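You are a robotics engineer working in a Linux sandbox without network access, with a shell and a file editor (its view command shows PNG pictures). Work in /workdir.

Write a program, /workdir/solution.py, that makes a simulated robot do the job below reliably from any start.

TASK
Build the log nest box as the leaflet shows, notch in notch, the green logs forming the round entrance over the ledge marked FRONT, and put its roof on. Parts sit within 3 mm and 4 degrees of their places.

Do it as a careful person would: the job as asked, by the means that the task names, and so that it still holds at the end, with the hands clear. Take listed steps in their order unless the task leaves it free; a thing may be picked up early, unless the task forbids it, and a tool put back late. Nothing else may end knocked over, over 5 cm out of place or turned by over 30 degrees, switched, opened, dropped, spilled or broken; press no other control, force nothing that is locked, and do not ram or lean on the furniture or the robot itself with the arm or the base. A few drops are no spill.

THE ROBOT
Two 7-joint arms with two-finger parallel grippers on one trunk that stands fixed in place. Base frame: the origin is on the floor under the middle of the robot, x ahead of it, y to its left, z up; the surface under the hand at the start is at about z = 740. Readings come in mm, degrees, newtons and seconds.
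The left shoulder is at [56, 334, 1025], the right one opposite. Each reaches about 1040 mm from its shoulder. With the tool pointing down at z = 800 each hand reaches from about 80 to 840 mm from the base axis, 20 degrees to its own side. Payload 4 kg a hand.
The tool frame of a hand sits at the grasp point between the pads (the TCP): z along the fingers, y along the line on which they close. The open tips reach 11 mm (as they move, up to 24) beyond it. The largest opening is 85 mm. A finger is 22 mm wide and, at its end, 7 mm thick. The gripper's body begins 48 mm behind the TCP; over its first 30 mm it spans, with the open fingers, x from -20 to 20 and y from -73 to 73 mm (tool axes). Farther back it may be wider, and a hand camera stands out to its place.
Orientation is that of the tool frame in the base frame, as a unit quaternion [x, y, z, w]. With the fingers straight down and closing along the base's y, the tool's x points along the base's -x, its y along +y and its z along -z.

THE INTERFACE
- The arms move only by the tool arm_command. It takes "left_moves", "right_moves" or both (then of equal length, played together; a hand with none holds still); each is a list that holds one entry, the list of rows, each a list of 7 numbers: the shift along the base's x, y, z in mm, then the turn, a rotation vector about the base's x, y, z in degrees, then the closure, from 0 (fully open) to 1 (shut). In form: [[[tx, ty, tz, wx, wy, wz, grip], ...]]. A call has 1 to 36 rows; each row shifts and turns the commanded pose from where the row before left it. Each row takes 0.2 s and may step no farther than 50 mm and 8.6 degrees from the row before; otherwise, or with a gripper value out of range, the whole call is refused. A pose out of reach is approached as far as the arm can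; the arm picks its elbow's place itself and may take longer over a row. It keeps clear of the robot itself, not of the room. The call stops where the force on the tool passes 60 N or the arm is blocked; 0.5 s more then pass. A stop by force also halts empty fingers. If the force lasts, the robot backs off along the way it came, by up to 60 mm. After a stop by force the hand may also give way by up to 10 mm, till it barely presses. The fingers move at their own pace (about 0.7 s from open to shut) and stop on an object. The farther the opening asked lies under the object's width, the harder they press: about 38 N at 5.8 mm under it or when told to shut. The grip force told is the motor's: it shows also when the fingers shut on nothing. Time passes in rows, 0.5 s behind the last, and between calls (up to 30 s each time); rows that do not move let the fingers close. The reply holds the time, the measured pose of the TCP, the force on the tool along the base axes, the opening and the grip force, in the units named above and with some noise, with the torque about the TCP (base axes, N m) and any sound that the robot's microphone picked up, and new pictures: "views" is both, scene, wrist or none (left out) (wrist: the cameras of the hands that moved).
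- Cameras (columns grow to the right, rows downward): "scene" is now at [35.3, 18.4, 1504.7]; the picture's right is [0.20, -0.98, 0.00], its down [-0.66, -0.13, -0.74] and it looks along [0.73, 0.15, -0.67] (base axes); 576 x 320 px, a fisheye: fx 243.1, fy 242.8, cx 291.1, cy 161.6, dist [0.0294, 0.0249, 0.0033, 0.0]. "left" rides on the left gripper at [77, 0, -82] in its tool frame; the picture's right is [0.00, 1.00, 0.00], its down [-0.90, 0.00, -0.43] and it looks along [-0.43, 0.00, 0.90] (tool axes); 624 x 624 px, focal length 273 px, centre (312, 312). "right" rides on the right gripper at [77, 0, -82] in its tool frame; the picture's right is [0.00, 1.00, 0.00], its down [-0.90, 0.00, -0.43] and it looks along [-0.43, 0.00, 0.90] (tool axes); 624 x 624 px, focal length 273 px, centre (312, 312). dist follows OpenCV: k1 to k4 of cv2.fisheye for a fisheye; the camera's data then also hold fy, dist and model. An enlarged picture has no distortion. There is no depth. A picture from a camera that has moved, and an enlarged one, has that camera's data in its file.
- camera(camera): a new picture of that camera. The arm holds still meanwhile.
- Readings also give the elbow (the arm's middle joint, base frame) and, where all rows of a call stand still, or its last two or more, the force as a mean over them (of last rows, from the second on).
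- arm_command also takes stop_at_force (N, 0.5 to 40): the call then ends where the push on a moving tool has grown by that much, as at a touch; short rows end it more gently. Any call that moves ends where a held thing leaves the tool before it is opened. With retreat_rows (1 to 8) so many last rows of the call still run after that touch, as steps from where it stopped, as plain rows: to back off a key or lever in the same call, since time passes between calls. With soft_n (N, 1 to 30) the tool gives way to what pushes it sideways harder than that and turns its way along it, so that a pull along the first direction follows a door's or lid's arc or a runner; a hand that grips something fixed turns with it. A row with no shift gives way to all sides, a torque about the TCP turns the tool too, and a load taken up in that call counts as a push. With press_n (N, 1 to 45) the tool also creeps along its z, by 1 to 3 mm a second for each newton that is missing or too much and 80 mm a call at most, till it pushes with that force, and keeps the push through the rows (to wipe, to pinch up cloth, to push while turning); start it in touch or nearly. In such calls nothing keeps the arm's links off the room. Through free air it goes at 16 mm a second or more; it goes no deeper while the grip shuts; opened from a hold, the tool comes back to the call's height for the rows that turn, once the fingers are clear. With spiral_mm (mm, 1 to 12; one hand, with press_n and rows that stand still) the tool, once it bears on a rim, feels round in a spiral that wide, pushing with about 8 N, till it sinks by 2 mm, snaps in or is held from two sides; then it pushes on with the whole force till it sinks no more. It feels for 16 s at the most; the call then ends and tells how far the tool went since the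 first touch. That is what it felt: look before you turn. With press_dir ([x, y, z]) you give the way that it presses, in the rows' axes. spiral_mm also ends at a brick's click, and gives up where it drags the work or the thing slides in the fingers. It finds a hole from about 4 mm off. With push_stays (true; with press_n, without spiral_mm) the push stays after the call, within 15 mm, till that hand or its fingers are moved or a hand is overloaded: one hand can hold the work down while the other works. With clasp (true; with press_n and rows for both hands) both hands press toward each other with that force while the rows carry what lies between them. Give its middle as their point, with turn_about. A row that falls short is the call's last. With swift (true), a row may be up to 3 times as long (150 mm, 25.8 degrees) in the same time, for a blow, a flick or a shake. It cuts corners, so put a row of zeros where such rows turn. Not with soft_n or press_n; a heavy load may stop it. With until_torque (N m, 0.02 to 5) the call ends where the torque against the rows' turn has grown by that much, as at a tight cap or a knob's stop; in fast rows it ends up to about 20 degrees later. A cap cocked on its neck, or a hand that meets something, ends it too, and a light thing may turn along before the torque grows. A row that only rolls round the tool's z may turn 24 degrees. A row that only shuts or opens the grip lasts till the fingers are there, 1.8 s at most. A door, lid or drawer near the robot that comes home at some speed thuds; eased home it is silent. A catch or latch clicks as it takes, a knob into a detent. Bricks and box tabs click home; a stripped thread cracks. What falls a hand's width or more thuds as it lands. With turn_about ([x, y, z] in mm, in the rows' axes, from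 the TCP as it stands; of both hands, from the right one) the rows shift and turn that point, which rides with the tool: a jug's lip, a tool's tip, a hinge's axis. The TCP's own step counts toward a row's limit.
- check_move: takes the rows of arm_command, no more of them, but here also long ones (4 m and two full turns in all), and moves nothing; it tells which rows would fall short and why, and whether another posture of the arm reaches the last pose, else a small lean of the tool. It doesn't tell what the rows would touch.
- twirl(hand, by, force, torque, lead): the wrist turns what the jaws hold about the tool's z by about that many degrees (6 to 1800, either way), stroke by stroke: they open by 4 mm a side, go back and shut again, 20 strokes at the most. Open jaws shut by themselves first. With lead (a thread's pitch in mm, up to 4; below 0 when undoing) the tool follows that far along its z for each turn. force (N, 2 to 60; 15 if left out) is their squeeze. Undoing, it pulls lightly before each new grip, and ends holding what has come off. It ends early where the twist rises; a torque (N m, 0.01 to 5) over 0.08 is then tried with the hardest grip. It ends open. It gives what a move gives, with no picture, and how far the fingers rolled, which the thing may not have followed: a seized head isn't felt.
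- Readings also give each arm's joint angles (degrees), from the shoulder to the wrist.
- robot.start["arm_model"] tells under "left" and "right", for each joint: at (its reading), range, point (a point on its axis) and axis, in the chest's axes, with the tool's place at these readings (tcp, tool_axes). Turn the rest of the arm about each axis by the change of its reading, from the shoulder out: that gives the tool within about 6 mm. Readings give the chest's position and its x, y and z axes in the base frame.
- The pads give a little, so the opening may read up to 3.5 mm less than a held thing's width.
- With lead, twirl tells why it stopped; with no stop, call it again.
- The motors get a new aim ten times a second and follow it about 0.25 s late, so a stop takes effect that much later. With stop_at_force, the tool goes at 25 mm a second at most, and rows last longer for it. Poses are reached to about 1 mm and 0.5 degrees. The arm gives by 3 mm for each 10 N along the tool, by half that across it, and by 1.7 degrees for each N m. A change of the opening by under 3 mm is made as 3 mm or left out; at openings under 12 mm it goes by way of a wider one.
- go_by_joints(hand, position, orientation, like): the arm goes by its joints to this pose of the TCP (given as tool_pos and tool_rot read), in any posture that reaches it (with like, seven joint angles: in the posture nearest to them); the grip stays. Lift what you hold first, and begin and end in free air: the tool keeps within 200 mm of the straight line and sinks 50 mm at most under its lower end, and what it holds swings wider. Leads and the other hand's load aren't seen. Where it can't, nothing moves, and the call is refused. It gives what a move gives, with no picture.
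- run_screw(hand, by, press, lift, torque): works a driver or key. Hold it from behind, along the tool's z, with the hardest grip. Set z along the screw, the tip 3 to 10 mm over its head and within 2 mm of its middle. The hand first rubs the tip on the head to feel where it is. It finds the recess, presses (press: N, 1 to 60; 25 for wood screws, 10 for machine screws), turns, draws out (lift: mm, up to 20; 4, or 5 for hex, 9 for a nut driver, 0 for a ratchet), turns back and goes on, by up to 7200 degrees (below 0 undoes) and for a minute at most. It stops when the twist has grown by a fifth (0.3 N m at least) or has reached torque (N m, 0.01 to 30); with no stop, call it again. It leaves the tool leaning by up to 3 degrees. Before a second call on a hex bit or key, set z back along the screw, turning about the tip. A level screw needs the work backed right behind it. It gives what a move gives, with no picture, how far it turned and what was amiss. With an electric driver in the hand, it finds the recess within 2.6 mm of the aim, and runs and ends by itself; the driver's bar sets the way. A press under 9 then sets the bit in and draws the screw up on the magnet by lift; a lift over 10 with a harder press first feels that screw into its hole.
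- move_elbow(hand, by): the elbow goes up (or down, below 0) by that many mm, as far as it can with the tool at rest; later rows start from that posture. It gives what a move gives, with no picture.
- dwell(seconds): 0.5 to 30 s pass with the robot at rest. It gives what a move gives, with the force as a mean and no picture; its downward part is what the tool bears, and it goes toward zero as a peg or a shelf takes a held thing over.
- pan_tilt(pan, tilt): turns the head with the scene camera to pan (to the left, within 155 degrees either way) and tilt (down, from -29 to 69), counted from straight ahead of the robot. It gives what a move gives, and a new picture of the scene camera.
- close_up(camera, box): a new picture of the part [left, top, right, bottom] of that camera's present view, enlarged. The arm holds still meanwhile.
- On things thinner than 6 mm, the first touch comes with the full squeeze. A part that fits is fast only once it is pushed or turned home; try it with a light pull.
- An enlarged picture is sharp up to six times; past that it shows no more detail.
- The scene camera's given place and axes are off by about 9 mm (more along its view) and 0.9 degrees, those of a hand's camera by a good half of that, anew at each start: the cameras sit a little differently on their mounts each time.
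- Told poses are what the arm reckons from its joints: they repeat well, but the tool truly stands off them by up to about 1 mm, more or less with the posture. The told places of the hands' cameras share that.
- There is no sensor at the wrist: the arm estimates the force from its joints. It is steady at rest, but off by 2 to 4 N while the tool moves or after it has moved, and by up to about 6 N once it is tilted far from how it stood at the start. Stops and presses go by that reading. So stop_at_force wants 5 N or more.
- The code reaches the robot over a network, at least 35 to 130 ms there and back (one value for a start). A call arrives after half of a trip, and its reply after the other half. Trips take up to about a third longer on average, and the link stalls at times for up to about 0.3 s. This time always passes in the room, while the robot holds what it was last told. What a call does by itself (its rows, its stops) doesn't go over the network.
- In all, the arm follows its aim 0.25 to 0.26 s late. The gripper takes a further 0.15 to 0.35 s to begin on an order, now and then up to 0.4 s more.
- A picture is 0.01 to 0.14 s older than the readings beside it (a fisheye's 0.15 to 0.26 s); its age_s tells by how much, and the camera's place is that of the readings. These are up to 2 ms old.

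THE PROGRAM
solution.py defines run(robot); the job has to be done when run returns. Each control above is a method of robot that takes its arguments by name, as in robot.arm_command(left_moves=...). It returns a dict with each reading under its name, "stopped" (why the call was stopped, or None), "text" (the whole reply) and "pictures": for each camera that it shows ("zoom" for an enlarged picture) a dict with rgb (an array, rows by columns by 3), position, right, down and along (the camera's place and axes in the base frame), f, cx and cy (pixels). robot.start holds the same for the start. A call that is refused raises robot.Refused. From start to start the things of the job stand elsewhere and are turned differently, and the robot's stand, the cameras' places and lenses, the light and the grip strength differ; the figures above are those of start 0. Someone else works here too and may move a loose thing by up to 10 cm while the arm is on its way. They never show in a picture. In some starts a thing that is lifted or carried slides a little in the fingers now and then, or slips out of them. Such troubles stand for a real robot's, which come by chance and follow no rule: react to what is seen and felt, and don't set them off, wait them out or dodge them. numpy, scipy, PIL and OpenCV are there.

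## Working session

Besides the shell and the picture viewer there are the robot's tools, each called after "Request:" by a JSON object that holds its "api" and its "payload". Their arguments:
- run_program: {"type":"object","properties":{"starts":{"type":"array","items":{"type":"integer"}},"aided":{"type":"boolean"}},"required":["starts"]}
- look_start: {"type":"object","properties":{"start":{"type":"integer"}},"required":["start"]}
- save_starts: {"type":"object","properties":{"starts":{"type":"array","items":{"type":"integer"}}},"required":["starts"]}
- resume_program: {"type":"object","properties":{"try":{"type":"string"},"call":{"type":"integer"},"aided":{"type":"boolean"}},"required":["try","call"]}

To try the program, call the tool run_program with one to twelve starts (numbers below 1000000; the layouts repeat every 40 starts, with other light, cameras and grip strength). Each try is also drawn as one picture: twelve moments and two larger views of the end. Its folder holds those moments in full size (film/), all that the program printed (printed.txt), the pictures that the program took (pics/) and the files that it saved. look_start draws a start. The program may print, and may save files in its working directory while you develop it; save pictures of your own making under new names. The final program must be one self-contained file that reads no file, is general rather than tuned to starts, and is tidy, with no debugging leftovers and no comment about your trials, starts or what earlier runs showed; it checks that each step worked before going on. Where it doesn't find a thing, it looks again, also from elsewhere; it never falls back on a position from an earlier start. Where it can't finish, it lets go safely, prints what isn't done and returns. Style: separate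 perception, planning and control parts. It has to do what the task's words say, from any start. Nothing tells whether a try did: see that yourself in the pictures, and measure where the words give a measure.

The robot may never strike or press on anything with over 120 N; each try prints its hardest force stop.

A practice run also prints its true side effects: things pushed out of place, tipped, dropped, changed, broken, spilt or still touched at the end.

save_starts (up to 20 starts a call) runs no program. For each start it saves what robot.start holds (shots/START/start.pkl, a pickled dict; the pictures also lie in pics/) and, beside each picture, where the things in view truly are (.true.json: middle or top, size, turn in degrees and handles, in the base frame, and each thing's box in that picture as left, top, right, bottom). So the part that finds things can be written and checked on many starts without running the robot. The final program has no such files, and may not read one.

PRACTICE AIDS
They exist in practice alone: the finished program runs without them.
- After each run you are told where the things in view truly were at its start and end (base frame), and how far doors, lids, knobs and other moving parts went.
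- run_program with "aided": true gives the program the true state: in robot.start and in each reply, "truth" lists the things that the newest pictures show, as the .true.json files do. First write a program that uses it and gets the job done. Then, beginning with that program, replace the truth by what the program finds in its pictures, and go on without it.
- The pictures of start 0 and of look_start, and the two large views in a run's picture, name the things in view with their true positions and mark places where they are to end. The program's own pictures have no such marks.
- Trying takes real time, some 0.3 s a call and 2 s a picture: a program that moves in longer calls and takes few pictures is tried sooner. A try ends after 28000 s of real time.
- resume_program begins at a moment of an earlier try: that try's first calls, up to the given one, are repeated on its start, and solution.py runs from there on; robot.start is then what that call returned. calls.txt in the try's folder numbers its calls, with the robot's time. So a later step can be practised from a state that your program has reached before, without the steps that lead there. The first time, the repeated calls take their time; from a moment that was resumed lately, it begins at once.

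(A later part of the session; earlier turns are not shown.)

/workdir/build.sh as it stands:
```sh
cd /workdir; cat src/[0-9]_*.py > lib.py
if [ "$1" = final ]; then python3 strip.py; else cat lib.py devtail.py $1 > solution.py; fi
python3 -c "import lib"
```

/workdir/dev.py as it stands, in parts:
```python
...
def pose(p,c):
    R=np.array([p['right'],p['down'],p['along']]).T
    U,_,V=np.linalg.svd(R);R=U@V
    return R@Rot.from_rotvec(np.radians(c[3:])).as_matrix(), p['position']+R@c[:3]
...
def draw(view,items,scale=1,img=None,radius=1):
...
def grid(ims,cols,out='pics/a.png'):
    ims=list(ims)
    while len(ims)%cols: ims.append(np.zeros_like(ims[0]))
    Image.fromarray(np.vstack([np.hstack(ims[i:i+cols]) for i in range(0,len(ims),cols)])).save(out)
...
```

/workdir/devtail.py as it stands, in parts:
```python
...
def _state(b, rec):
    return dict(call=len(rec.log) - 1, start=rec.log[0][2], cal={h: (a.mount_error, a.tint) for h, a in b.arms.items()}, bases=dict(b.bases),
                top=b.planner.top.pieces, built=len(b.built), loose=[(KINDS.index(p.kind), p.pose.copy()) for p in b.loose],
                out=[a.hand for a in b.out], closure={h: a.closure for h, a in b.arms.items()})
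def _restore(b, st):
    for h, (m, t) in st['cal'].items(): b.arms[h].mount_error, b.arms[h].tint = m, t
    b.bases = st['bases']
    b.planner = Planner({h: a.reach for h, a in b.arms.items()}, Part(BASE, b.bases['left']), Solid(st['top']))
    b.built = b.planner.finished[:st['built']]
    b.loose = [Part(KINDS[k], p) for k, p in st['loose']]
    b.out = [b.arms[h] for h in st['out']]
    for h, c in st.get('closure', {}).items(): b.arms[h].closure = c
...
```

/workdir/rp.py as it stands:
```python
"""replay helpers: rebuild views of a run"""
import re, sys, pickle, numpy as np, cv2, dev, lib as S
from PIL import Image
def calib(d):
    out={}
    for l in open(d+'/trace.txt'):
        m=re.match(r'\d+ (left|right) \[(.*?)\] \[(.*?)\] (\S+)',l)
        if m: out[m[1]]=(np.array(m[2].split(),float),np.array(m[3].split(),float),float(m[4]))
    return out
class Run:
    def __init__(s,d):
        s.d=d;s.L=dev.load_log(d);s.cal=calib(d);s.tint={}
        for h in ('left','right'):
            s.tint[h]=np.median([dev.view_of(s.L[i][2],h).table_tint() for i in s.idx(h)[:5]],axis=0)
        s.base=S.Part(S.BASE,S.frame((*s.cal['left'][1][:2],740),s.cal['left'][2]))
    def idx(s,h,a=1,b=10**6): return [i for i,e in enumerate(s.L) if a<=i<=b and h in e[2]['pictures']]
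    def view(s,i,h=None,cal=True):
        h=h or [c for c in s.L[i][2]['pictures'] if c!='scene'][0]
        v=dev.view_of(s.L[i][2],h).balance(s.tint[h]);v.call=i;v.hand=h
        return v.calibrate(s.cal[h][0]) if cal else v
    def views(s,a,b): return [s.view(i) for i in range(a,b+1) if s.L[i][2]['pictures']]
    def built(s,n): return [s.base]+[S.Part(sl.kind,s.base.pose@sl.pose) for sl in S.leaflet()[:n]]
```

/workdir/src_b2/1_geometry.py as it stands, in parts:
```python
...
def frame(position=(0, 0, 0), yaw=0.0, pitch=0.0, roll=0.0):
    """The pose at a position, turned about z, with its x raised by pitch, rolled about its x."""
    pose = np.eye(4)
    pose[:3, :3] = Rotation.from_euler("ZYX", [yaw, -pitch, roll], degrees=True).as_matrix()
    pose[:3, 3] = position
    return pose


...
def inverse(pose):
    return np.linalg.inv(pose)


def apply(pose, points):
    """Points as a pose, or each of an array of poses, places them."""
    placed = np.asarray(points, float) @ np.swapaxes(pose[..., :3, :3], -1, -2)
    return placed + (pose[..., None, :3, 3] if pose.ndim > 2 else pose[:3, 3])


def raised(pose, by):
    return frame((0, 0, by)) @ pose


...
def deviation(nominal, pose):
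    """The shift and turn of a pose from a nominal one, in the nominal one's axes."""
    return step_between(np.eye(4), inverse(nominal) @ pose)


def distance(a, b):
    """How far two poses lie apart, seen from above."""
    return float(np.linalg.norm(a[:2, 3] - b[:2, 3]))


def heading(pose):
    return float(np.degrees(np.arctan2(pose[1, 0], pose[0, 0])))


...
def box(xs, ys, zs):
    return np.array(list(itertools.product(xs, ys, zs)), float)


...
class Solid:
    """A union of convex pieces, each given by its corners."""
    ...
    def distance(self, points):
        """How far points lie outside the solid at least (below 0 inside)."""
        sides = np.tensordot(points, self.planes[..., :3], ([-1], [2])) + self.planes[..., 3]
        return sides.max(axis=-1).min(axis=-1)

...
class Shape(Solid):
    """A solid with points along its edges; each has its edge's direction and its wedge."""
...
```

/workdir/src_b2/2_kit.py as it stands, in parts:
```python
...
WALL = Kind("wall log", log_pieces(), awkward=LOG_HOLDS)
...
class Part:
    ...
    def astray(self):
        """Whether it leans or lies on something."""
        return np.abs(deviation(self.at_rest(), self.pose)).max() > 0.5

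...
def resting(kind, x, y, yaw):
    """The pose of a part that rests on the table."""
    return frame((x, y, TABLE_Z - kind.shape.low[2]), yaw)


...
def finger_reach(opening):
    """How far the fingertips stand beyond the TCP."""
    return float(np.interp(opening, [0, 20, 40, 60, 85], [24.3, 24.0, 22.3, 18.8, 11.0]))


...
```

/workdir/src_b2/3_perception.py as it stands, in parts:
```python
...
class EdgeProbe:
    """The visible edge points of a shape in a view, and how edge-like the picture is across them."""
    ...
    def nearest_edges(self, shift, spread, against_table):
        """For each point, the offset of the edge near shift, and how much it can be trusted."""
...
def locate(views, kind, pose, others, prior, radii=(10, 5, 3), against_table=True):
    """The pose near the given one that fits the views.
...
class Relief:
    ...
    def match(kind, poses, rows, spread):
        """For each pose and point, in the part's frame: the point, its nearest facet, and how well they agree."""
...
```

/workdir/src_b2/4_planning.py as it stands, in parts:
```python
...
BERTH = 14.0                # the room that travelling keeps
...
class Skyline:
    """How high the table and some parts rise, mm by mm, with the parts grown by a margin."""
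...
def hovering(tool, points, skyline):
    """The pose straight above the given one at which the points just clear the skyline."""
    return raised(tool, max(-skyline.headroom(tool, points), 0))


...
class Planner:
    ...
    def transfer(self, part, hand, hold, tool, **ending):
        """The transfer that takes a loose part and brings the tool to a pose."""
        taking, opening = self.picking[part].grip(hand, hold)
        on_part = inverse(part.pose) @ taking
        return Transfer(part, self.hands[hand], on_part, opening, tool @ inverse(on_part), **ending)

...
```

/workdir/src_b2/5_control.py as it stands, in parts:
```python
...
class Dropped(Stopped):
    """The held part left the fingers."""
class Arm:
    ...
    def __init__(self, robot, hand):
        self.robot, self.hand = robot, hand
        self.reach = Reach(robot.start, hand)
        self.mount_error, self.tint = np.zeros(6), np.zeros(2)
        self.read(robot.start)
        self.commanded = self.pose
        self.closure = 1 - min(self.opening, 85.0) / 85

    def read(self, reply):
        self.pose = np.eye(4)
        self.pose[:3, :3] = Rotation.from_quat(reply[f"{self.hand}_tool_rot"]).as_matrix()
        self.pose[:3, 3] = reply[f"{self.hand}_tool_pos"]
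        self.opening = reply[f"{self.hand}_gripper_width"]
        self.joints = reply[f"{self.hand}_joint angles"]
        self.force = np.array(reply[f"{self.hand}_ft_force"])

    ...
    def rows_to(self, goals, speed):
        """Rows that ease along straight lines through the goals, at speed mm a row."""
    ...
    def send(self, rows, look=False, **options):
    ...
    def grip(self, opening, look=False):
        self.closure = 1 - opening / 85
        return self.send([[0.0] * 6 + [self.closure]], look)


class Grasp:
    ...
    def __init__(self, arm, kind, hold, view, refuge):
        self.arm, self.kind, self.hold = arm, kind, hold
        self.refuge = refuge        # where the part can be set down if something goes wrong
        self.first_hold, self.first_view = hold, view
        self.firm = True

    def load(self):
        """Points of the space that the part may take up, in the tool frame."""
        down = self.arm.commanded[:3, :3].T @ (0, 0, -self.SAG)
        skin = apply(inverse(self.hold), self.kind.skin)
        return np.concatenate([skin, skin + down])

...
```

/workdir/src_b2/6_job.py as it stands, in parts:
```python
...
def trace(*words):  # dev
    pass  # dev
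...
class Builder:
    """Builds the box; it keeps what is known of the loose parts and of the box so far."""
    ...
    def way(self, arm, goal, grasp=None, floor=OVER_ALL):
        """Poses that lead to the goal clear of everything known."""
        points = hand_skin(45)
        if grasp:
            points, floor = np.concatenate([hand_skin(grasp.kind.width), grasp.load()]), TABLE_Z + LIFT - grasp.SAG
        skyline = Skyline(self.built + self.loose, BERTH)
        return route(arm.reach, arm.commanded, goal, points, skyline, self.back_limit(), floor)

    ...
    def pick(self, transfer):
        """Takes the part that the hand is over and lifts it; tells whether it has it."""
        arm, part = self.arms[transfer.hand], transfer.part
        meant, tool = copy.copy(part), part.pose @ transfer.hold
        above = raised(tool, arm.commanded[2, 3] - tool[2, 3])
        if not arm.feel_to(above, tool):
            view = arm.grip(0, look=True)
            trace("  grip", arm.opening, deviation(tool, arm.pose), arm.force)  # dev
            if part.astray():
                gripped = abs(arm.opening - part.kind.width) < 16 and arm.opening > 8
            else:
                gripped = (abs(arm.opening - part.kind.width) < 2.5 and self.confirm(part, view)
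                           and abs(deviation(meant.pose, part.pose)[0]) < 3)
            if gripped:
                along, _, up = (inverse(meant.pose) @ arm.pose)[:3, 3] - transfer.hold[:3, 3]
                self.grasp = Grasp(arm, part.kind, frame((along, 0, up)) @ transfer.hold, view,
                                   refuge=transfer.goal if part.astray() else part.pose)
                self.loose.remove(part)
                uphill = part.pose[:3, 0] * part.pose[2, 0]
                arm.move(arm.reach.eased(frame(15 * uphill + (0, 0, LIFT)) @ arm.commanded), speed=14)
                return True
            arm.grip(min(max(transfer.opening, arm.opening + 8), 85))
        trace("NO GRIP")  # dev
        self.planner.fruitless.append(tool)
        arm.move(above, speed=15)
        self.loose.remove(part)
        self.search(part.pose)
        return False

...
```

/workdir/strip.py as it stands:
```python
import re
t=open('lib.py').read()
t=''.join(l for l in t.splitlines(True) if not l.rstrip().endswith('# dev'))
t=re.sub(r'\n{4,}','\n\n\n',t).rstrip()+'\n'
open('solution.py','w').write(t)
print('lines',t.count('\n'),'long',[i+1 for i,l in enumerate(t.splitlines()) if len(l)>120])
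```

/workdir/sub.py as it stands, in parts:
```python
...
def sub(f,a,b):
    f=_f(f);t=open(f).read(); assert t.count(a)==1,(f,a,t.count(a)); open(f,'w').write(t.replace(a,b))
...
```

```bash
cd /workdir && cat > t40.py <<'E'
import glob,re,sys,numpy as np,lib as S,rp
np.set_printoptions(suppress=True,precision=2,linewidth=200)
for d in sorted(glob.glob('runs/015_*')+glob.glob('runs/012_*')):
    try: R=rp.Run(d)
    except Exception as e: print(d,'x');continue
    T=open(d+'/trace.txt').read().split('\n');res={'left':[],'right':[]}
    last=None
    for l in T:
        m=re.match(r'\d+ (?:step \d+, \w+ \w+ log|relay) (wall) (left|right) \[(.*?)\]',l)
        if m: last=(m[2],np.array(m[3].split(),float))
        elif re.match(r'\d+ (step|relay|TURN)',l): last=None
        m=re.match(r'(\d+)   grip (19|20)',l)
        if m and last:
            v=R.view(int(m[1]),last[0]);t=v.tool
            p=S.resting(S.WALL,*last[1][:2],S.heading(t))
            p=p@S.frame((0,(S.inverse(p)@t)[1,3],0))
            q=S.locate([v],S.WALL,p,[],(6,6,.01,.01,.01,4),(6,4,3))
            rel=S.inverse(q)@t
            res[last[0]].append((rel[1,3],S.heading(rel)))
    for h in res:
        b=R.cal[h][1];tr=np.array([665 if b[0]<690 else 715,round(b[1]/50)*50,740])
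        a=np.array(res[h]).reshape(-1,2)
        print(d[5:],h,'base err',b-tr,R.cal[h][2],'n',len(a),'across',np.median(a[:,0]).round(2) if len(a) else '',a[:,0].std().round(2) if len(a) else '','yaw',np.median(a[:,1]).round(2) if len(a) else '')
E
python3 t40.py 2>&1 | grep -v Warn
```

```text
012_start0 left base err [-0.1 -0.2 -0.5] -0.19 n 12 across -0.17 0.19 yaw 0.08
012_start0 right base err [1.4 1.3 0. ] 0.07 n 3 across -0.86 0.33 yaw -0.07
runs/012_start41 x
012_start43 left base err [ 1.4  0.3 -0.1] -0.04 n 11 across -1.09 0.45 yaw -0.0
012_start43 right base err [ 1.3  0.1 -0.4] 0.02 n 6 across 0.04 0.23 yaw 0.03
012_start45 left base err [ 0.   0.2 -0.7] -0.04 n 6 across -0.53 0.23 yaw 0.12
012_start45 right base err [ 1.  -1.   0.2] -0.02 n 8 across 0.39 0.39 yaw 0.1
012_start48 left base err [-0.2  0.  -1.3] -0.07 n 10 across -0.23 0.31 yaw 0.05
012_start48 right base err [1.  1.2 0.1] 0.07 n 5 across -0.88 0.07 yaw -0.04
012_start50 left base err [ 0.2  0.  -0.4] -0.15 n 7 across -0.77 0.31 yaw 0.14
012_start50 right base err [-0.1  1.  -0.1] 0.03 n 7 across -1.09 0.24 yaw 0.02
012_start51 left base err [ 0.2 -0.9 -1.1] 0.03 n 13 across 0.17 0.32 yaw -0.03
012_start51 right base err [-0.4  0.7  0. ] 0.19 n 5 across -0.52 0.1 yaw -0.27
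012_start53 left base err [ 0.6 -0.7 -0.6] -0.07 n 13 across 0.43 0.32 yaw -0.0
012_start53 right base err [-0.3 -0.3 -0.2] -0.07 n 1 across 0.07 0.0 yaw 0.14
012_start54 left base err [-0.3 -0.2 -0.2] -0.2 n 5 across -0.13 0.09 yaw 0.18
012_start54 right base err [ 0.7 -1.4 -0.6] -0.03 n 4 across 1.3 0.16 yaw 0.11
012_start55 left base err [-0.9  0.5 -0.6] -0.15 n 12 across -0.21 0.19 yaw 0.13
012_start55 right base err [0.6 0.9 0.4] 0.13 n 2 across -0.04 0.15 yaw -0.16
012_start56 left base err [-0.4  0.  -1. ] 0.03 n 11 across 0.16 0.36 yaw -0.03
012_start56 right base err [0.6 0.4 0.3] 0.18 n 0 across   yaw 
012_start57 left base err [ 0.1 -0.1  0.1] -0.1 n 9 across 0.18 0.12 yaw 0.12
012_start57 right base err [-0.2 -0.8 -5.7] -0.1 n 3 across 0.39 0.21 yaw 0.44
015_start0 left base err [ 0.  -0.3 -0.5] -0.09 n 12 across -0.34 0.19 yaw -0.07
015_start0 right base err [ 1.4  0.9 -0.7] 0.04 n 2 across -0.67 0.02 yaw -0.06
015_start41 left base err [ 0.2  1.2 -0.7] -0.05 n 12 across -0.56 0.18 yaw 0.13
015_start41 right base err [-0.4  1.   0.4] -0.08 n 4 across -1.64 0.11 yaw -0.16
015_start43 left base err [ 1.4  0.3 -0.1] 0.01 n 10 across -0.84 0.32 yaw -0.16
015_start43 right base err [ 1.2  0.4 -0.6] -0.15 n 5 across -0.33 0.34 yaw 0.11
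015_start45 left base err [ 0.  -0.1 -0.8] -0.11 n 6 across -1.04 0.32 yaw 0.32
015_start45 right base err [ 0.9 -0.9 -1. ] -0.14 n 11 across 0.38 0.36 yaw 0.04
015_start50 left base err [ 0.1  0.1 -0.9] -0.11 n 9 across -0.05 0.23 yaw 0.06
015_start50 right base err [-0.2  0.9  0. ] 0.05 n 7 across -0.99 0.11 yaw 0.12
015_start54 left base err [-0.3  0.1 -0.1] -0.05 n 9 across -0.28 0.16 yaw -0.03
015_start54 right base err [ 0.6 -1.5 -0.8] 0.07 n 6 across 1.3 0.35 yaw -0.05
015_start56 left base err [-0.3 -0.1 -0.6] -0.14 n 14 across -0.33 0.39 yaw 0.15
015_start56 right base err [ 1.   0.1 -0.6] 0.06 n 0 across   yaw 
015_start57 left base err [ 0.1 -0.1  0. ] -0.1 n 8 across -0.22 0.13 yaw 0.08
015_start57 right base err [ 0.1 -1.4 -0.2] -0.07 n 8 across 0.79 0.21 yaw 0.18
```

```bash
cd /workdir && cat > t41.py <<'E'
import numpy as np,lib as S,rp,dev,cv2
np.set_printoptions(suppress=True,precision=1,linewidth=200)
R=rp.Run('runs/015_start57')
for i in range(1,24):
    if R.L[i][2]['pictures']:
        v=R.view(i);print(i,v.hand,v.tool[:3,3],S.heading(v.tool).__round__(),np.degrees(np.arcsin(v.tool[2,0])).round(),R.L[i][2][v.hand+'_gripper_width'])
ims=[]
for i in (15,21):
    v=R.view(i);op=R.L[i][2][v.hand+'_gripper_width'];tip=S.finger_reach(op)
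    sh=S.Shape([S.box((-11,11),(s*op/2,s*(op/2+6.7)),(tip-38,tip)) for s in (-1,1)])
    im=dev.draw(v,[],3);v.gripper=S.Solid([S.box((0,1),(0,1),(-300,-299))])
    im=dev.draw(v,[(sh,v.tool,[])],3)
    ims.append(im[3*290:3*480,3*110:3*520])
dev.grid(ims,1)
E
python3 t41.py
```

```text
3 left [ 527.5  460.  1000.3] 0 15.0 85.1
4 left [ 696.9  399.2 1001. ] 0 15.0 85.1
5 left [ 696.6  189.9 1000.8] 0 15.0 85.1
6 left [ 526.3  260.7 1000.5] 0 15.0 85.1
7 left [ 526.7   49.3 1000.3] 0 15.0 85.1
8 left [674.4  10.9 889.9] -100 15.0 85.1
9 left [691.6 107.3 890.5] -100 45.0 85.1
10 left [611.8  40.6 890.8] -60 30.0 85.1
11 left [560.6 -48.6 889.7] 0 30.0 85.1
12 left [ 542.9 -149.3  889. ] 40 45.0 85.1
14 right [ 526.9 -459.9 1000.6] 0 15.0 85.1
15 right [ 697.3 -399.8 1000.7] 0 15.0 85.1
16 right [ 697.3 -189.6 1000.4] 0 15.0 85.1
17 right [ 526.3 -260.3 1001.4] 0 15.0 85.1
18 right [ 527.   -49.6 1000. ] 0 15.0 85.1
19 right [661.2 -31.2 889.2] -100 0.0 85.1
20 right [604.3  37.3 889.4] -60 30.0 85.1
21 right [553.3 -52.5 889.3] 0 30.0 85.1
22 right [ 629.9 -209.6  890.1] 80 45.0 85.1
23 right [673.1 -65.9 889.5] 140 0.0 85.1
```

View /workdir/pics/a.png

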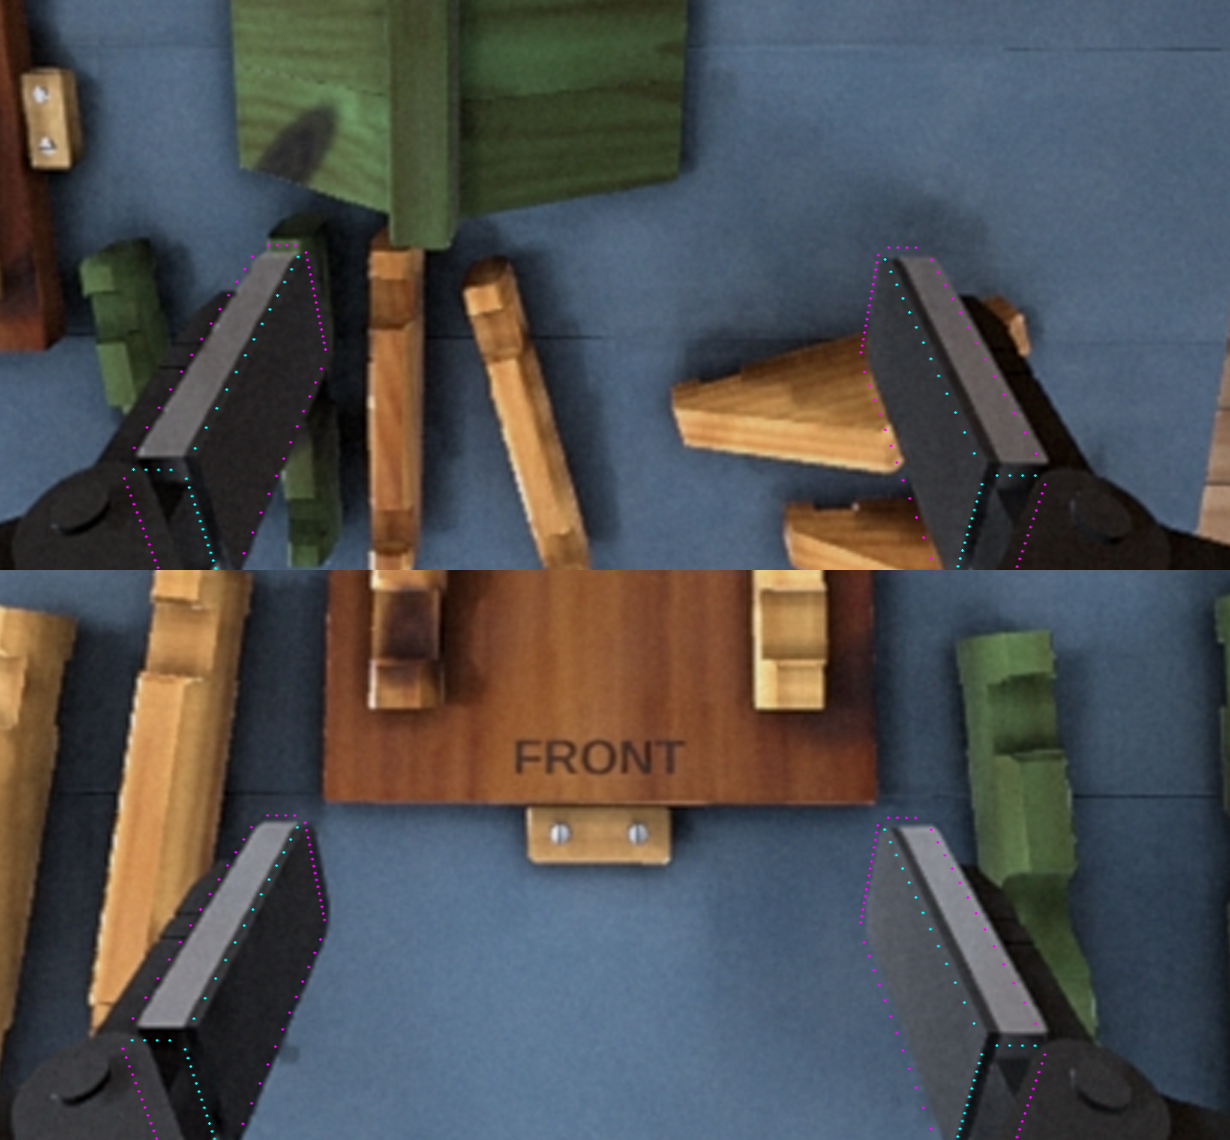

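```bash
cd /workdir && cat > t42.py <<'E'
import glob,copy,pickle,numpy as np,lib as S,rp,dev,cv2
np.set_printoptions(suppress=True,precision=2,linewidth=200)
def strips(x,yi,yo,z0,z1):
    out=[]
    for s in (-1,1):
        r=S.box((x,),(s*yi,s*yo),(z0,z1));c=r.mean(0)
        out.append(np.vstack([r,c+0.03*(c-(77,0,-82))]))
    return S.Shape(out,1.5)
data=[]
for d in sorted(glob.glob('runs/015_*')+glob.glob('runs/012_*')):
    try: R=rp.Run(d)
    except Exception: continue
    for h in ('left','right'):
        idx=R.idx(h,1,23)
        if len(idx)!=10: print(d,h,len(idx));continue
        vs=[R.view(i,h) for i in idx]
        v=copy.copy(vs[0]);v.rgb=np.uint8(np.median([w.rgb for w in vs],axis=0));tool=v.tool
        v.tool=S.raised(tool,1000);v.warmth=v.warmth*0+0.47
        p=np.array([11,43.8,49.2,-25.5,10.5])
        # pixel residuals of the strips' edges
        sh=strips(*p)
        pr=S.EdgeProbe(v,sh,tool,[],4)
        off,w=pr.nearest_edges(np.zeros(len(pr.points)),2.5,False)
        for _ in range(3): off,w=pr.nearest_edges(off,1.0,False)
        P=pr.points;dm=off*np.linalg.norm(S.apply(S.inverse(v.camera)@tool,P)[:,2:],axis=1)/v.focal
        grp=[(abs(abs(P[:,1])-p[1])<.01),(abs(abs(P[:,1])-p[2])<.01),abs(P[:,2]-p[3])<.01,abs(P[:,2]-p[4])<.01]
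        row=[np.median(dm[g&(P[:,1]*s>0)]) for g in grp for s in (-1,1)]
        data.append(row);print(d[5:],h,np.array(row))
print(np.mean(data,0),np.std(data,0))
im=dev.draw(v,[(sh,tool,[])],3);dev.grid([im[3*290:3*480,3*110:3*520]],1)
E
python3 t42.py
```

```text
012_start0 left [-0.39 -0.28  0.23  0.1    nan   nan   nan   nan]
012_start0 right [-0.98 -0.27  1.3   0.28   nan   nan   nan   nan]
012_start43 left [-1.13  0.62  1.16 -0.5    nan   nan   nan   nan]
012_start43 right [ 0.31 -0.39 -0.43  0.43   nan   nan   nan   nan]
012_start45 left [-0.4   0.83  0.36 -0.79   nan   nan   nan   nan]
012_start45 right [-0.02 -0.74 -0.02  0.79   nan   nan   nan   nan]
012_start48 left [ 0.21  0.52 -0.38 -0.67   nan   nan   nan   nan]
012_start48 right [-0.83 -0.12  1.3   0.27   nan   nan   nan   nan]
012_start50 left [-0.41  0.91  0.25 -0.98   nan   nan   nan   nan]
012_start50 right [-0.65  0.28  0.97 -0.39   nan   nan   nan   nan]
012_start51 left [ 0.39 -0.05 -0.61 -0.12   nan   nan   nan   nan]
012_start51 right [-0.36  0.39  0.33 -0.33   nan   nan   nan   nan]
012_start53 left [-0.52 -0.94  0.41  0.8    nan   nan   nan   nan]
012_start53 right [ 0.66  0.07 -0.79 -0.1    nan   nan   nan   nan]
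012_start54 left [-0.11  0.07  0.06 -0.13   nan   nan   nan   nan]
012_start54 right [ 1.02 -1.09 -1.08  1.14   nan   nan   nan   nan]
012_start55 left [-0.55  0.53  0.4  -0.66   nan   nan   nan   nan]
012_start55 right [-0.38 -0.45  0.24  0.41   nan   nan   nan   nan]
012_start56 left [ 0.2   0.11 -0.44 -0.32   nan   nan   nan   nan]
012_start56 right [-0.22 -0.98  0.2   0.99   nan   nan   nan   nan]
012_start57 left [ 0.22  0.17 -0.22 -0.18   nan   nan   nan   nan]
012_start57 right [ 0.07  0.35 -0.78  0.56   nan   nan   nan   nan]
015_start0 left [-0.57 -0.04  0.36 -0.17   nan   nan   nan   nan]
015_start0 right [-0.69 -0.08  0.49 -0.06   nan   nan   nan   nan]
015_start41 left [-0.28  0.66  0.05 -0.9    nan   nan   nan   nan]
015_start41 right [-0.96  0.22  0.7  -0.05   nan   nan   nan   nan]
015_start43 left [-1.17  0.46  1.19 -0.32   nan   nan   nan   nan]
015_start43 right [-0.11 -0.08  0.05  0.09   nan   nan   nan   nan]
015_start45 left [-0.88  1.14  0.85 -1.03   nan   nan   nan   nan]
015_start45 right [-0.36 -0.67  0.37  0.74   nan   nan   nan   nan]
015_start50 left [-0.1   0.1  -0.   -0.18   nan   nan   nan   nan]
015_start50 right [-0.94  0.6   0.77 -0.72   nan   nan   nan   nan]
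015_start54 left [-0.09 -0.12  0.02  0.1    nan   nan   nan   nan]
015_start54 right [ 1.11 -0.98 -1.14  1.14   nan   nan   nan   nan]
015_start56 left [-0.25  0.2   0.07 -0.4    nan   nan   nan   nan]
015_start56 right [ 0.33 -0.84 -0.35  0.81   nan   nan   nan   nan]
015_start57 left [ 0.14  0.51 -0.16 -0.51   nan   nan   nan   nan]
015_start57 right [ 0.49 -1.   -0.52  1.11   nan   nan   nan   nan]
[-0.22 -0.01  0.14  0.01   nan   nan   nan   nan] [0.55 0.58 0.62 0.61  nan  nan  nan  nan]
numpy/_core/fromnumeric.py:3860: RuntimeWarning: Mean of empty slice.
  return _methods._mean(a, axis=axis, dtype=dtype,
numpy/_core/_methods.py:144: RuntimeWarning: invalid value encountered in scalar divide
  ret = ret.dtype.type(ret / rcount)
```

```bash
cd /workdir && sed -i 's/c+0.03\*/c+0.1*/' t42.py && python3 t42.py 2>&1 | tail -22
```

```text
012_start55 right [-0.38 -0.45  0.24  0.41   nan   nan -0.97 -0.78]
012_start56 left [ 0.2   0.11 -0.44 -0.32   nan   nan -1.51 -1.49]
012_start56 right [-0.22 -0.98  0.2   0.99   nan   nan -0.33 -0.58]
012_start57 left [ 0.22  0.17 -0.22 -0.18   nan   nan -1.25 -1.16]
012_start57 right [ 0.07  0.35 -0.78  0.56   nan   nan -0.66 -0.03]
015_start0 left [-0.57 -0.04  0.36 -0.17   nan   nan -1.3  -1.17]
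015_start0 right [-0.69 -0.08  0.49 -0.06   nan   nan -0.49 -0.14]
015_start41 left [-0.28  0.66  0.05 -0.9    nan   nan -1.57 -1.58]
015_start41 right [-0.96  0.22  0.7  -0.05   nan   nan -0.89 -0.45]
015_start43 left [-1.17  0.46  1.19 -0.32   nan   nan  0.01 -0.03]
015_start43 right [-0.11 -0.08  0.05  0.09   nan   nan  0.14 -0.43]
015_start45 left [-0.88  1.14  0.85 -1.03   nan   nan -0.76 -0.81]
015_start45 right [-0.36 -0.67  0.37  0.74   nan   nan  0.53  0.45]
015_start50 left [-0.1   0.1  -0.   -0.18   nan   nan -0.7  -0.84]
015_start50 right [-0.94  0.6   0.77 -0.72   nan   nan -1.28 -1.29]
015_start54 left [-0.09 -0.12  0.02  0.1    nan   nan -0.81 -0.79]
015_start54 right [ 1.11 -0.98 -1.14  1.14   nan   nan -0.3  -0.4 ]
015_start56 left [-0.25  0.2   0.07 -0.4    nan   nan -1.45 -1.59]
015_start56 right [ 0.33 -0.84 -0.35  0.81   nan   nan -0.31 -0.48]
015_start57 left [ 0.14  0.51 -0.16 -0.51   nan   nan -1.11 -1.17]
015_start57 right [ 0.49 -1.   -0.52  1.11   nan   nan -0.6  -1.03]
[-0.22 -0.01  0.14  0.01   nan   nan -0.77 -0.77] [0.55 0.58 0.62 0.61  nan  nan 0.51 0.55]
```

View /workdir/pics/a.png

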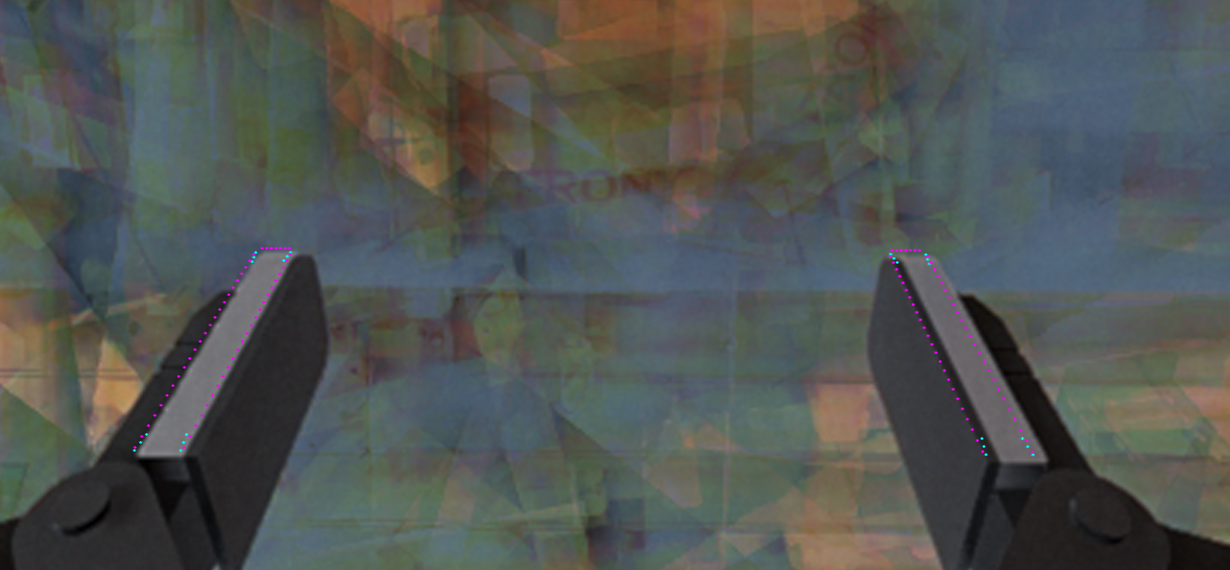

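```bash
cd /workdir && ls shots/0 shots/0/pics; head -c 900 shots/0/pics/*left.true.json; ls runs/015_start57/film | head -30; ls runs/015_start57/pics | head
```

```text
shots/0:
pics
start.pkl

shots/0/pics:
000_left.json
000_left.png
000_left.true.json
000_right.json
000_right.png
000_right.true.json
000_scene.json
000_scene.png
000_scene.true.json
{"time_s": 0.0, "things": [{"name": "wall log", "centre": [528.0, 248.0, 756.0], "size": [165.0, 20.0, 32.0], "yaw": 4.0, "tilt": 0, "foot_top_z": [740.0, 772.0], "box": [0, 324, 45, 412]}, {"name": "wall log", "centre": [531.0, 306.0, 756.0], "size": [165.0, 20.0, 32.0], "yaw": -1.0, "tilt": 0, "foot_top_z": [740.0, 772.0], "box": [1, 302, 76, 413]}, {"name": "wall log", "centre": [518.0, 360.0, 756.0], "size": [165.0, 20.0, 32.0], "yaw": -10.0, "tilt": 0, "foot_top_z": [740.0, 772.0], "box": [52, 293, 101, 406]}, {"name": "wall log", "centre": [516.0, 424.0, 756.0], "size": [165.0, 20.0, 32.0], "yaw": 0.0, "tilt": 0, "foot_top_z": [740.0, 772.0], "box": [93, 292, 151, 406]}, {"name": "wall log", "centre": [541.0, 468.0, 756.0], "size": [165.0, 20.0, 32.0], "yaw": -3.0, "tilt": 0, "foot_top_z": [740.0, 772.0], "box": [137, 309, 174, 389]}, {"name": "wall log", "centre": [515.0, 550.0, 700_0s.png
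01_28s.png
02_60s.png
03_116s.png
04_146s.png
05_186s.png
06_245s.png
07_309s.png
08_387s.png
09_484s.png
10_598s.png
11_735s.png
000_left.json
000_left.png
000_right.json
000_right.png
000_scene.json
000_scene.png
005_left.json
005_left.png
006_left.json
006_left.png
```

```bash
cd /workdir && sed -n '/step 10, back/,$p' runs/015_start57/trace.txt | cut -c1-120; sed -n '/step 10, back/,$p' runs/015_start54/trace.txt | cut -c1-120; python3 - <<'E'
import rp,lib as S,numpy as np
R=rp.Run('runs/015_start57')
for i in (258,267,276):
    print(i,R.L[i][2]['right_tool_pos'],R.L[i][2]['right_tool_rot'])
E
```

```text
251 step 10, back gable gable right [ 544.7 -513.6  756. ] [-72.6  30.  180. ] [-21.   -0.   36.3] 36.0 
252   look 0.98 [-0.1 -0.1 -0. ]
253   look 0.79 [ 0.8 -0.4 -0. ]
255   grip 19.8 [ 0.3  0.  -0.7  0.3  0.1  0.1] [-0.5  0.5 -2.8]
255   look 0.7 [-0.4 -0.8  0.2]
257     slide [0. 0. 0.] 0.8
258   set False [ 0.1 -0.   0.5 -0.2 -0.1 -0.1] [-0.1  0.   4. ]
260   check [-2.   0.1  0.6  0.1  0.3 -0.1] 0.92
260 step 10, front gable gable right [ 460.3 -572.9  756. ] [-86.1  10.  180. ] [-2.4  0.  35.5] 36.0 
261   look 0.64 [0.8 0.1 0. ]
262   look 0.69 [-0.3 -0.5  0. ]
264   grip 19.8 [-0.4 -0.5  0.4 -0.  -0.1  0.1] [-0.2  1.  -0.5]
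264   look 0.46 [-0.2  0.   0.1]
266     slide [ 0. -5.  0.] 0.54
267   set False [-0.1  0.4  0.6 -0.1  0.3  0.3] [0.1 1.3 2.9]
269   check [-1.6 -0.1  0.5 -0.1  0.3  0.2] 0.71
269 step 11, roof roof right [ 735.6 -335.8  740. ] [ -1.7  20.  180. ] [-4.7  0.  96.2] 38.0 
270   look 0.92 [-0.2 -0.1 -0.1]
271   look 0.92 [-0.1  0.2 -0.1]
273   grip 22.1 [-0.2  0.1 -0.2 -0.   0.3 -0. ] [-0.2  1.5 -0.3]
273   look 0.96 [ 0.1 -1.2 -0. ]
275     slide [ 0.  -0.8  0. ] 0.73
276   set False [ 0.6 -0.9 -0.3 -0.1 -0.3 -0.1] [-0.3  0.8 -0.3]
278   check [ 0.4 -2.4 -0.7  0.2 -0.2 -0.3] 0.94
279 END 367 MB 77 s cpu
230 step 10, back gable gable right [ 602.7 -551.9  756. ] [-42.2  20.  180. ] [-18.8  -0.   36.3] 36.0 
232   look 0.96 [ 0.6 -1.5  0.2]
233   look 0.89 [-0.4 -0.1  0. ]
235   grip 19.9 [ 1.1  0.2 -0.7 -0.1 -0.2 -0. ] [1.3 0.9 0.4]
235   look 0.93 [ 1.  -1.2 -0. ]
237     slide [0. 0. 0.] 0.77
238   set False [ 0.3  0.   0.5 -0.2  0.2 -0.1] [0.8 1.3 3.2]
240   check [-1.  -0.5  0.1  0.5  0.2 -0.3] 0.74
240 step 10, front gable gable right [ 631.1 -410.9  756. ] [-13.7  10.  180. ] [-2.4  0.  35.5] 36.0 
241   look 0.89 [ 0.1 -0.1 -0.1]
242   look 0.93 [-0.1 -0.2 -0. ]
244   grip 19.9 [ 0.5 -0.1 -0.8  0.2  0.1  0.2] [-1.   0.8 -0.3]
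244   look 0.72 [-0.  -1.4 -0.1]
246     slide [0. 0. 0.] 0.81
247   set False [-0.3 -0.2  0.4 -0.  -0.1  0.3] [0.4 1.4 2.5]
249   check [-1.7 -0.6 -0.3  0.1  0.5  0.4] 0.91
249 step 11, roof roof right [ 754.5 -256.1  740. ] [  3.3  20.  180. ] [-4.7  0.  96.2] 38.0 
250   look 0.81 [ 0.2 -0.3 -0.4]
251   look 0.8 [-0.3 -0.2  0.3]
253   grip 22.0 [-0.3 -0.4 -0.3 -0.1  0.1 -0.2] [1.7 2.1 1.1]
253   look 0.94 [-0.1 -1.   0.2]
255     slide [ 0.  -0.5 -0.2] 0.73
256   set False [-0.3 -0.8 -0.1 -0.2  0.1  0.1] [ 1.4 -0.1  1. ]
258   check [-0.4 -2.  -1.6  0.2 -0.2  0.2] 0.92
259 END 367 MB 70 s cpu
258 [722.9, -72.5, 939.9] [0.683, 0.682, 0.185, -0.182]
267 [606.6, -54.0, 943.2] [0.703, 0.706, 0.06, -0.059]
276 [660.2, -52.1, 992.7] [0.984, -0.001, 0.176, 0.001]
```

```bash
cd /workdir && grep -A6 -E "wall right" runs/015_start41/trace.txt | grep -E "wall right|grip|look" | cut -c1-110 | head -24; cat > t43.py <<'E'
import re,numpy as np,lib as S,rp,dev,cv2
R=rp.Run('runs/015_start41');ims=[];last=None
for l in open('runs/015_start41/trace.txt'):
    m=re.match(r'\d+ (?:step \d+, \w+ \w+ log|relay) (wall) (left|right) \[(.*?)\]',l)
    if m: last=(m[2],np.array(m[3].split(),float))
    elif re.match(r'\d+ (step|relay|TURN)',l): last=None
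    m=re.match(r'(\d+)   grip (19|20)',l)
    if m and last and last[0]=='right' and len(ims)<2:
        v=R.view(int(m[1]),last[0]);t=v.tool
        p=S.resting(S.WALL,*last[1][:2],S.heading(t));p=p@S.frame((0,(S.inverse(p)@t)[1,3],0))
        q=S.locate([v],S.WALL,p,[],(6,6,.01,.01,.01,4),(6,4,3))
        ims.append(dev.draw(v,[(S.WALL.shape,q,[])],3)[3*40:3*420,3*215:3*415])
dev.grid(ims,2)
E
python3 t43.py
```

```text
33 step 2, front wall log wall right [530.  205.2 756. ] [  8.1  10.  180. ] [-2.4  0.  16.5] 36.0 
35   look 0.62 [-0.4 -0.4 -0.1]
36   look 0.74 [ 0.2  0.  -0. ]
38   grip 20.0 [ 0.4 -0.1  0.   0.  -0.3 -0.2] [-1.6  1.4  0. ]
38   look 0.84 [-0.2  1.7  0.4]
220 step 7, left wall log wall right [ 694.8 -398.9  756. ] [ -0.  20. 180.] [ 9.2  0.  17.3] 36.0 
221   look 0.72 [-1.3  1.3 -0.1]
222   look 0.73 [ 0.2 -0.2  0. ]
224   grip 20.0 [-0.  -0.4 -0.2 -0.2 -0.1  0.3] [-1.1  1.1 -0.9]
224   look 0.74 [-0.   1.8  0.2]
229 step 7, right wall log wall right [546.9 262.2 756. ] [ -0.7  20.  180. ] [-31.8   0.   17.3] 31.0 
230   look 0.62 [-0.3 -0.3 -0.1]
231   look 0.7 [ 1.1  0.1 -0. ]
233   grip 20.0 [-0.  -0.1  0.5  0.2  0.   0.1] [-0.8  0.9 -3.1]
233   look 0.8 [-0.4  1.7 -0.3]
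238 step 8, back wall log wall right [530.9 302.  756. ] [ -0.5  45.  180. ] [-9.9 -0.  15.7] 36.0 
239   look 0.66 [ 0.2  0.5 -0.6]
240   look 0.7 [-0.5  0.3 -0.2]
242   grip 20.0 [ 0.1  0.7  0.1  0.3  0.  -0. ] [-2.3  0.2 -2.8]
242   look 0.75 [ 0.7  1.1 -0.1]
```

View /workdir/pics/a.png

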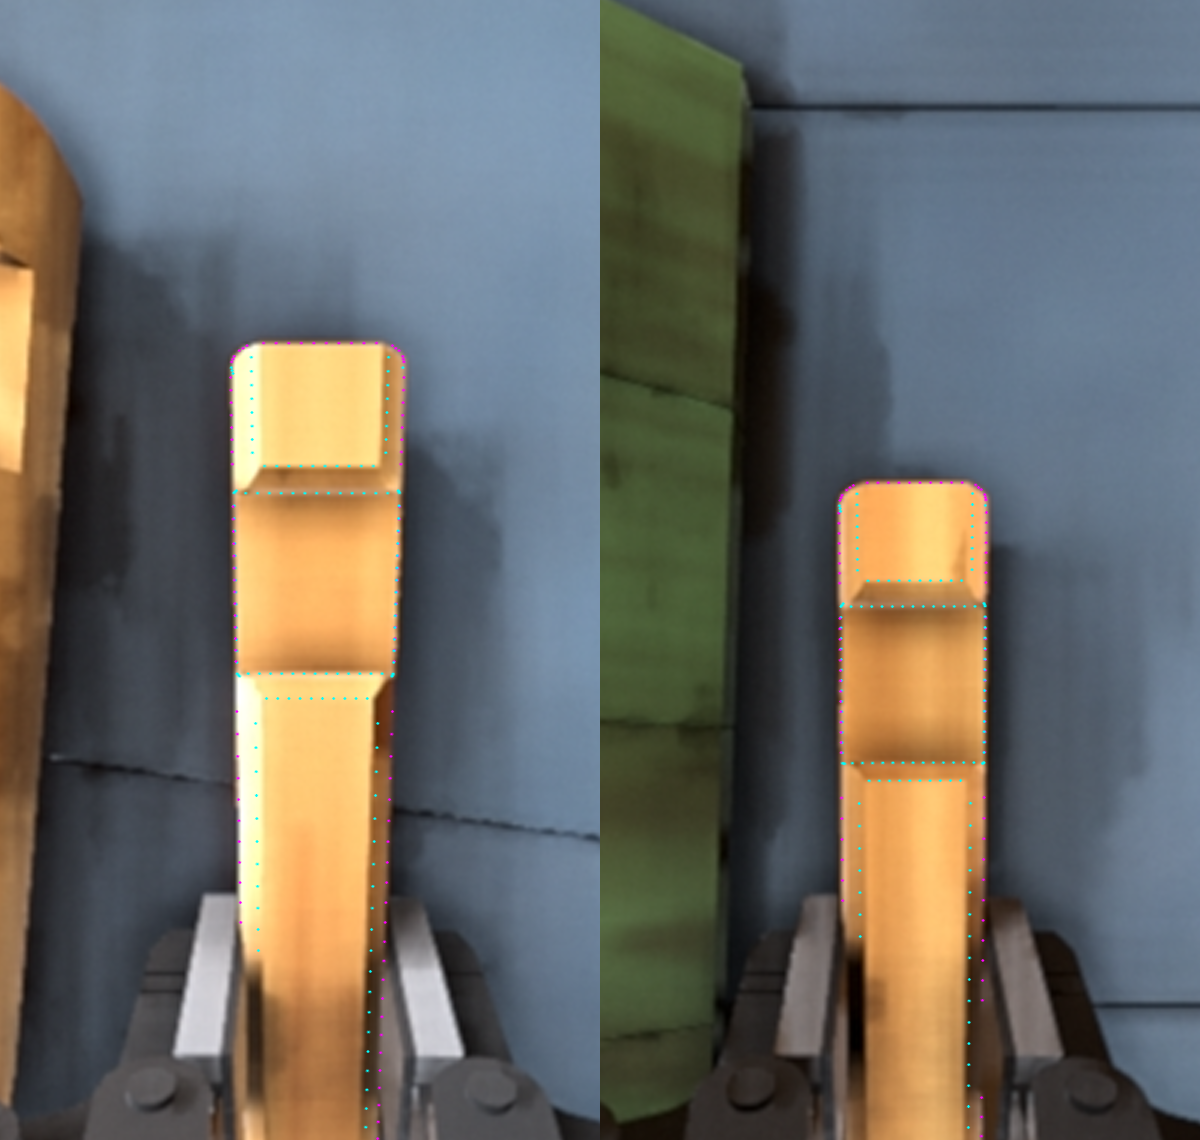

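```bash
cd /workdir && cat sub.py && python3 - <<'E'
from sub import *
sub(5,'''        self.mount_error, self.tint = np.zeros(6), np.zeros(2)
''','''        self.mount_error, self.tint = np.zeros(6), np.zeros(2)
        self.off_centre = []        # how far to the side of the TCP the camera has seen the gripped parts
''')
sub(5,'''        self.arm, self.kind, self.hold = arm, kind, hold
        self.refuge = refuge        # where the part can be set down if something goes wrong
        self.first_hold, self.first_view = hold, view
''','''        self.arm, self.kind = arm, kind
        self.hold = hold @ frame((0, -np.median(arm.off_centre or 0), 0))
        self.refuge = refuge        # where the part can be set down if something goes wrong
        self.first_hold, self.first_view = self.hold, view
''')
sub(6,'''                along, _, up = (inverse(meant.pose) @ arm.pose)[:3, 3] - transfer.hold[:3, 3]
''','''                if not part.astray():
                    arm.off_centre.append(deviation(arm.pose, part.pose @ transfer.hold)[1])
                seen = np.mean([(inverse(sight.pose) @ arm.pose)[:3, 3] for sight in (meant, part)], axis=0)
                along, _, up = seen - transfer.hold[:3, 3]
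''')
E
sed -i "s/cal={h: (a.mount_error, a.tint) for h, a in b.arms.items()}/cal={h: (a.mount_error, a.tint) for h, a in b.arms.items()}, off={h: list(a.off_centre) for h, a in b.arms.items()}/; s/^    b.bases = st\['bases'\]/    b.bases = st['bases']\n    for h, o in st.get('off', {}).items(): b.arms[h].off_centre = list(o)/" devtail.py; sh build.sh; cat resume.py
```

```text
import glob
def _f(f): return glob.glob(f'/workdir/src/{str(f)[0]}_*.py')[0]
def sub(f,a,b):
    f=_f(f);t=open(f).read(); assert t.count(a)==1,(f,a,t.count(a)); open(f,'w').write(t.replace(a,b))
def between(f,a,b,new):
    f=_f(f);t=open(f).read(); i=t.index(a); j=t.index(b,i) if b else len(t); open(f,'w').write(t[:i]+new+t[j:])
"""python3 resume.py RUN CALL [test.py]: solution.py that goes on from the state dumped at that call"""
import sys, pickle, base64, os
def embed(st, test=''):
    os.system('sh build.sh '+test)
    open('solution.py','a').write('\n_STATE = pickle.loads(base64.b64decode(%r))\n' % base64.b64encode(pickle.dumps(st)))
if __name__=='__main__':
    S=pickle.load(open(f'runs/{sys.argv[1]}/states.pkl','rb'))
    st=[s for s in S if s['call']==int(sys.argv[2])]
    if not st: print([(s['call'],s['at'][:5]) for s in S])
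    else: embed(st[0],*sys.argv[3:]);print(st[0]['at'])
```

```bash
cd /workdir && cat > test_drop.py <<'E'

# ---- dev stress: forced drops near the box
_carry = Builder.carry
_P, _RANGE = 0.25, 150
def _dropping(self, goal):
    grasp, arm, base = self.grasp, self.grasp.arm, self.built[0].pose
    rng = np.random.default_rng(int(abs(arm.pose[:3, 3].sum()) * 1000))
    if distance(goal, base) < 90 and rng.random() < _P:
        hover = hovering(goal @ grasp.hold, grasp.load(), Skyline(self.built + self.loose, BERTH))
        rows = arm.rows_to(self.way(arm, hover, grasp), 36.0)
        at = arm.commanded[:3, 3] + np.cumsum(np.array(rows)[:, :3], axis=0)
        near = np.flatnonzero(np.linalg.norm(at[:, :2] - base[:2, 3], axis=1) < _RANGE)
        k = max(int(rng.integers(near[0], max(near[-1] - 1, near[0] + 1))) - 1, 1)
        rows = rows[:k] + [r[:6] + [0.6] for r in rows[k:k + 3]]
        trace("FORCED", grasp.kind.name, k, "of", len(at), at[k] - base[:3, 3])
        for i in range(0, len(rows), 36):
            try: arm.send(rows[i:i + 36])
            except Stopped: break
        arm.commanded = arm.pose
        arm.grip(0)
        raise Dropped("forced")
    _carry(self, goal)
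Builder.carry = _dropping
E
sh build.sh test_drop.py
```

```text
(no output)
```

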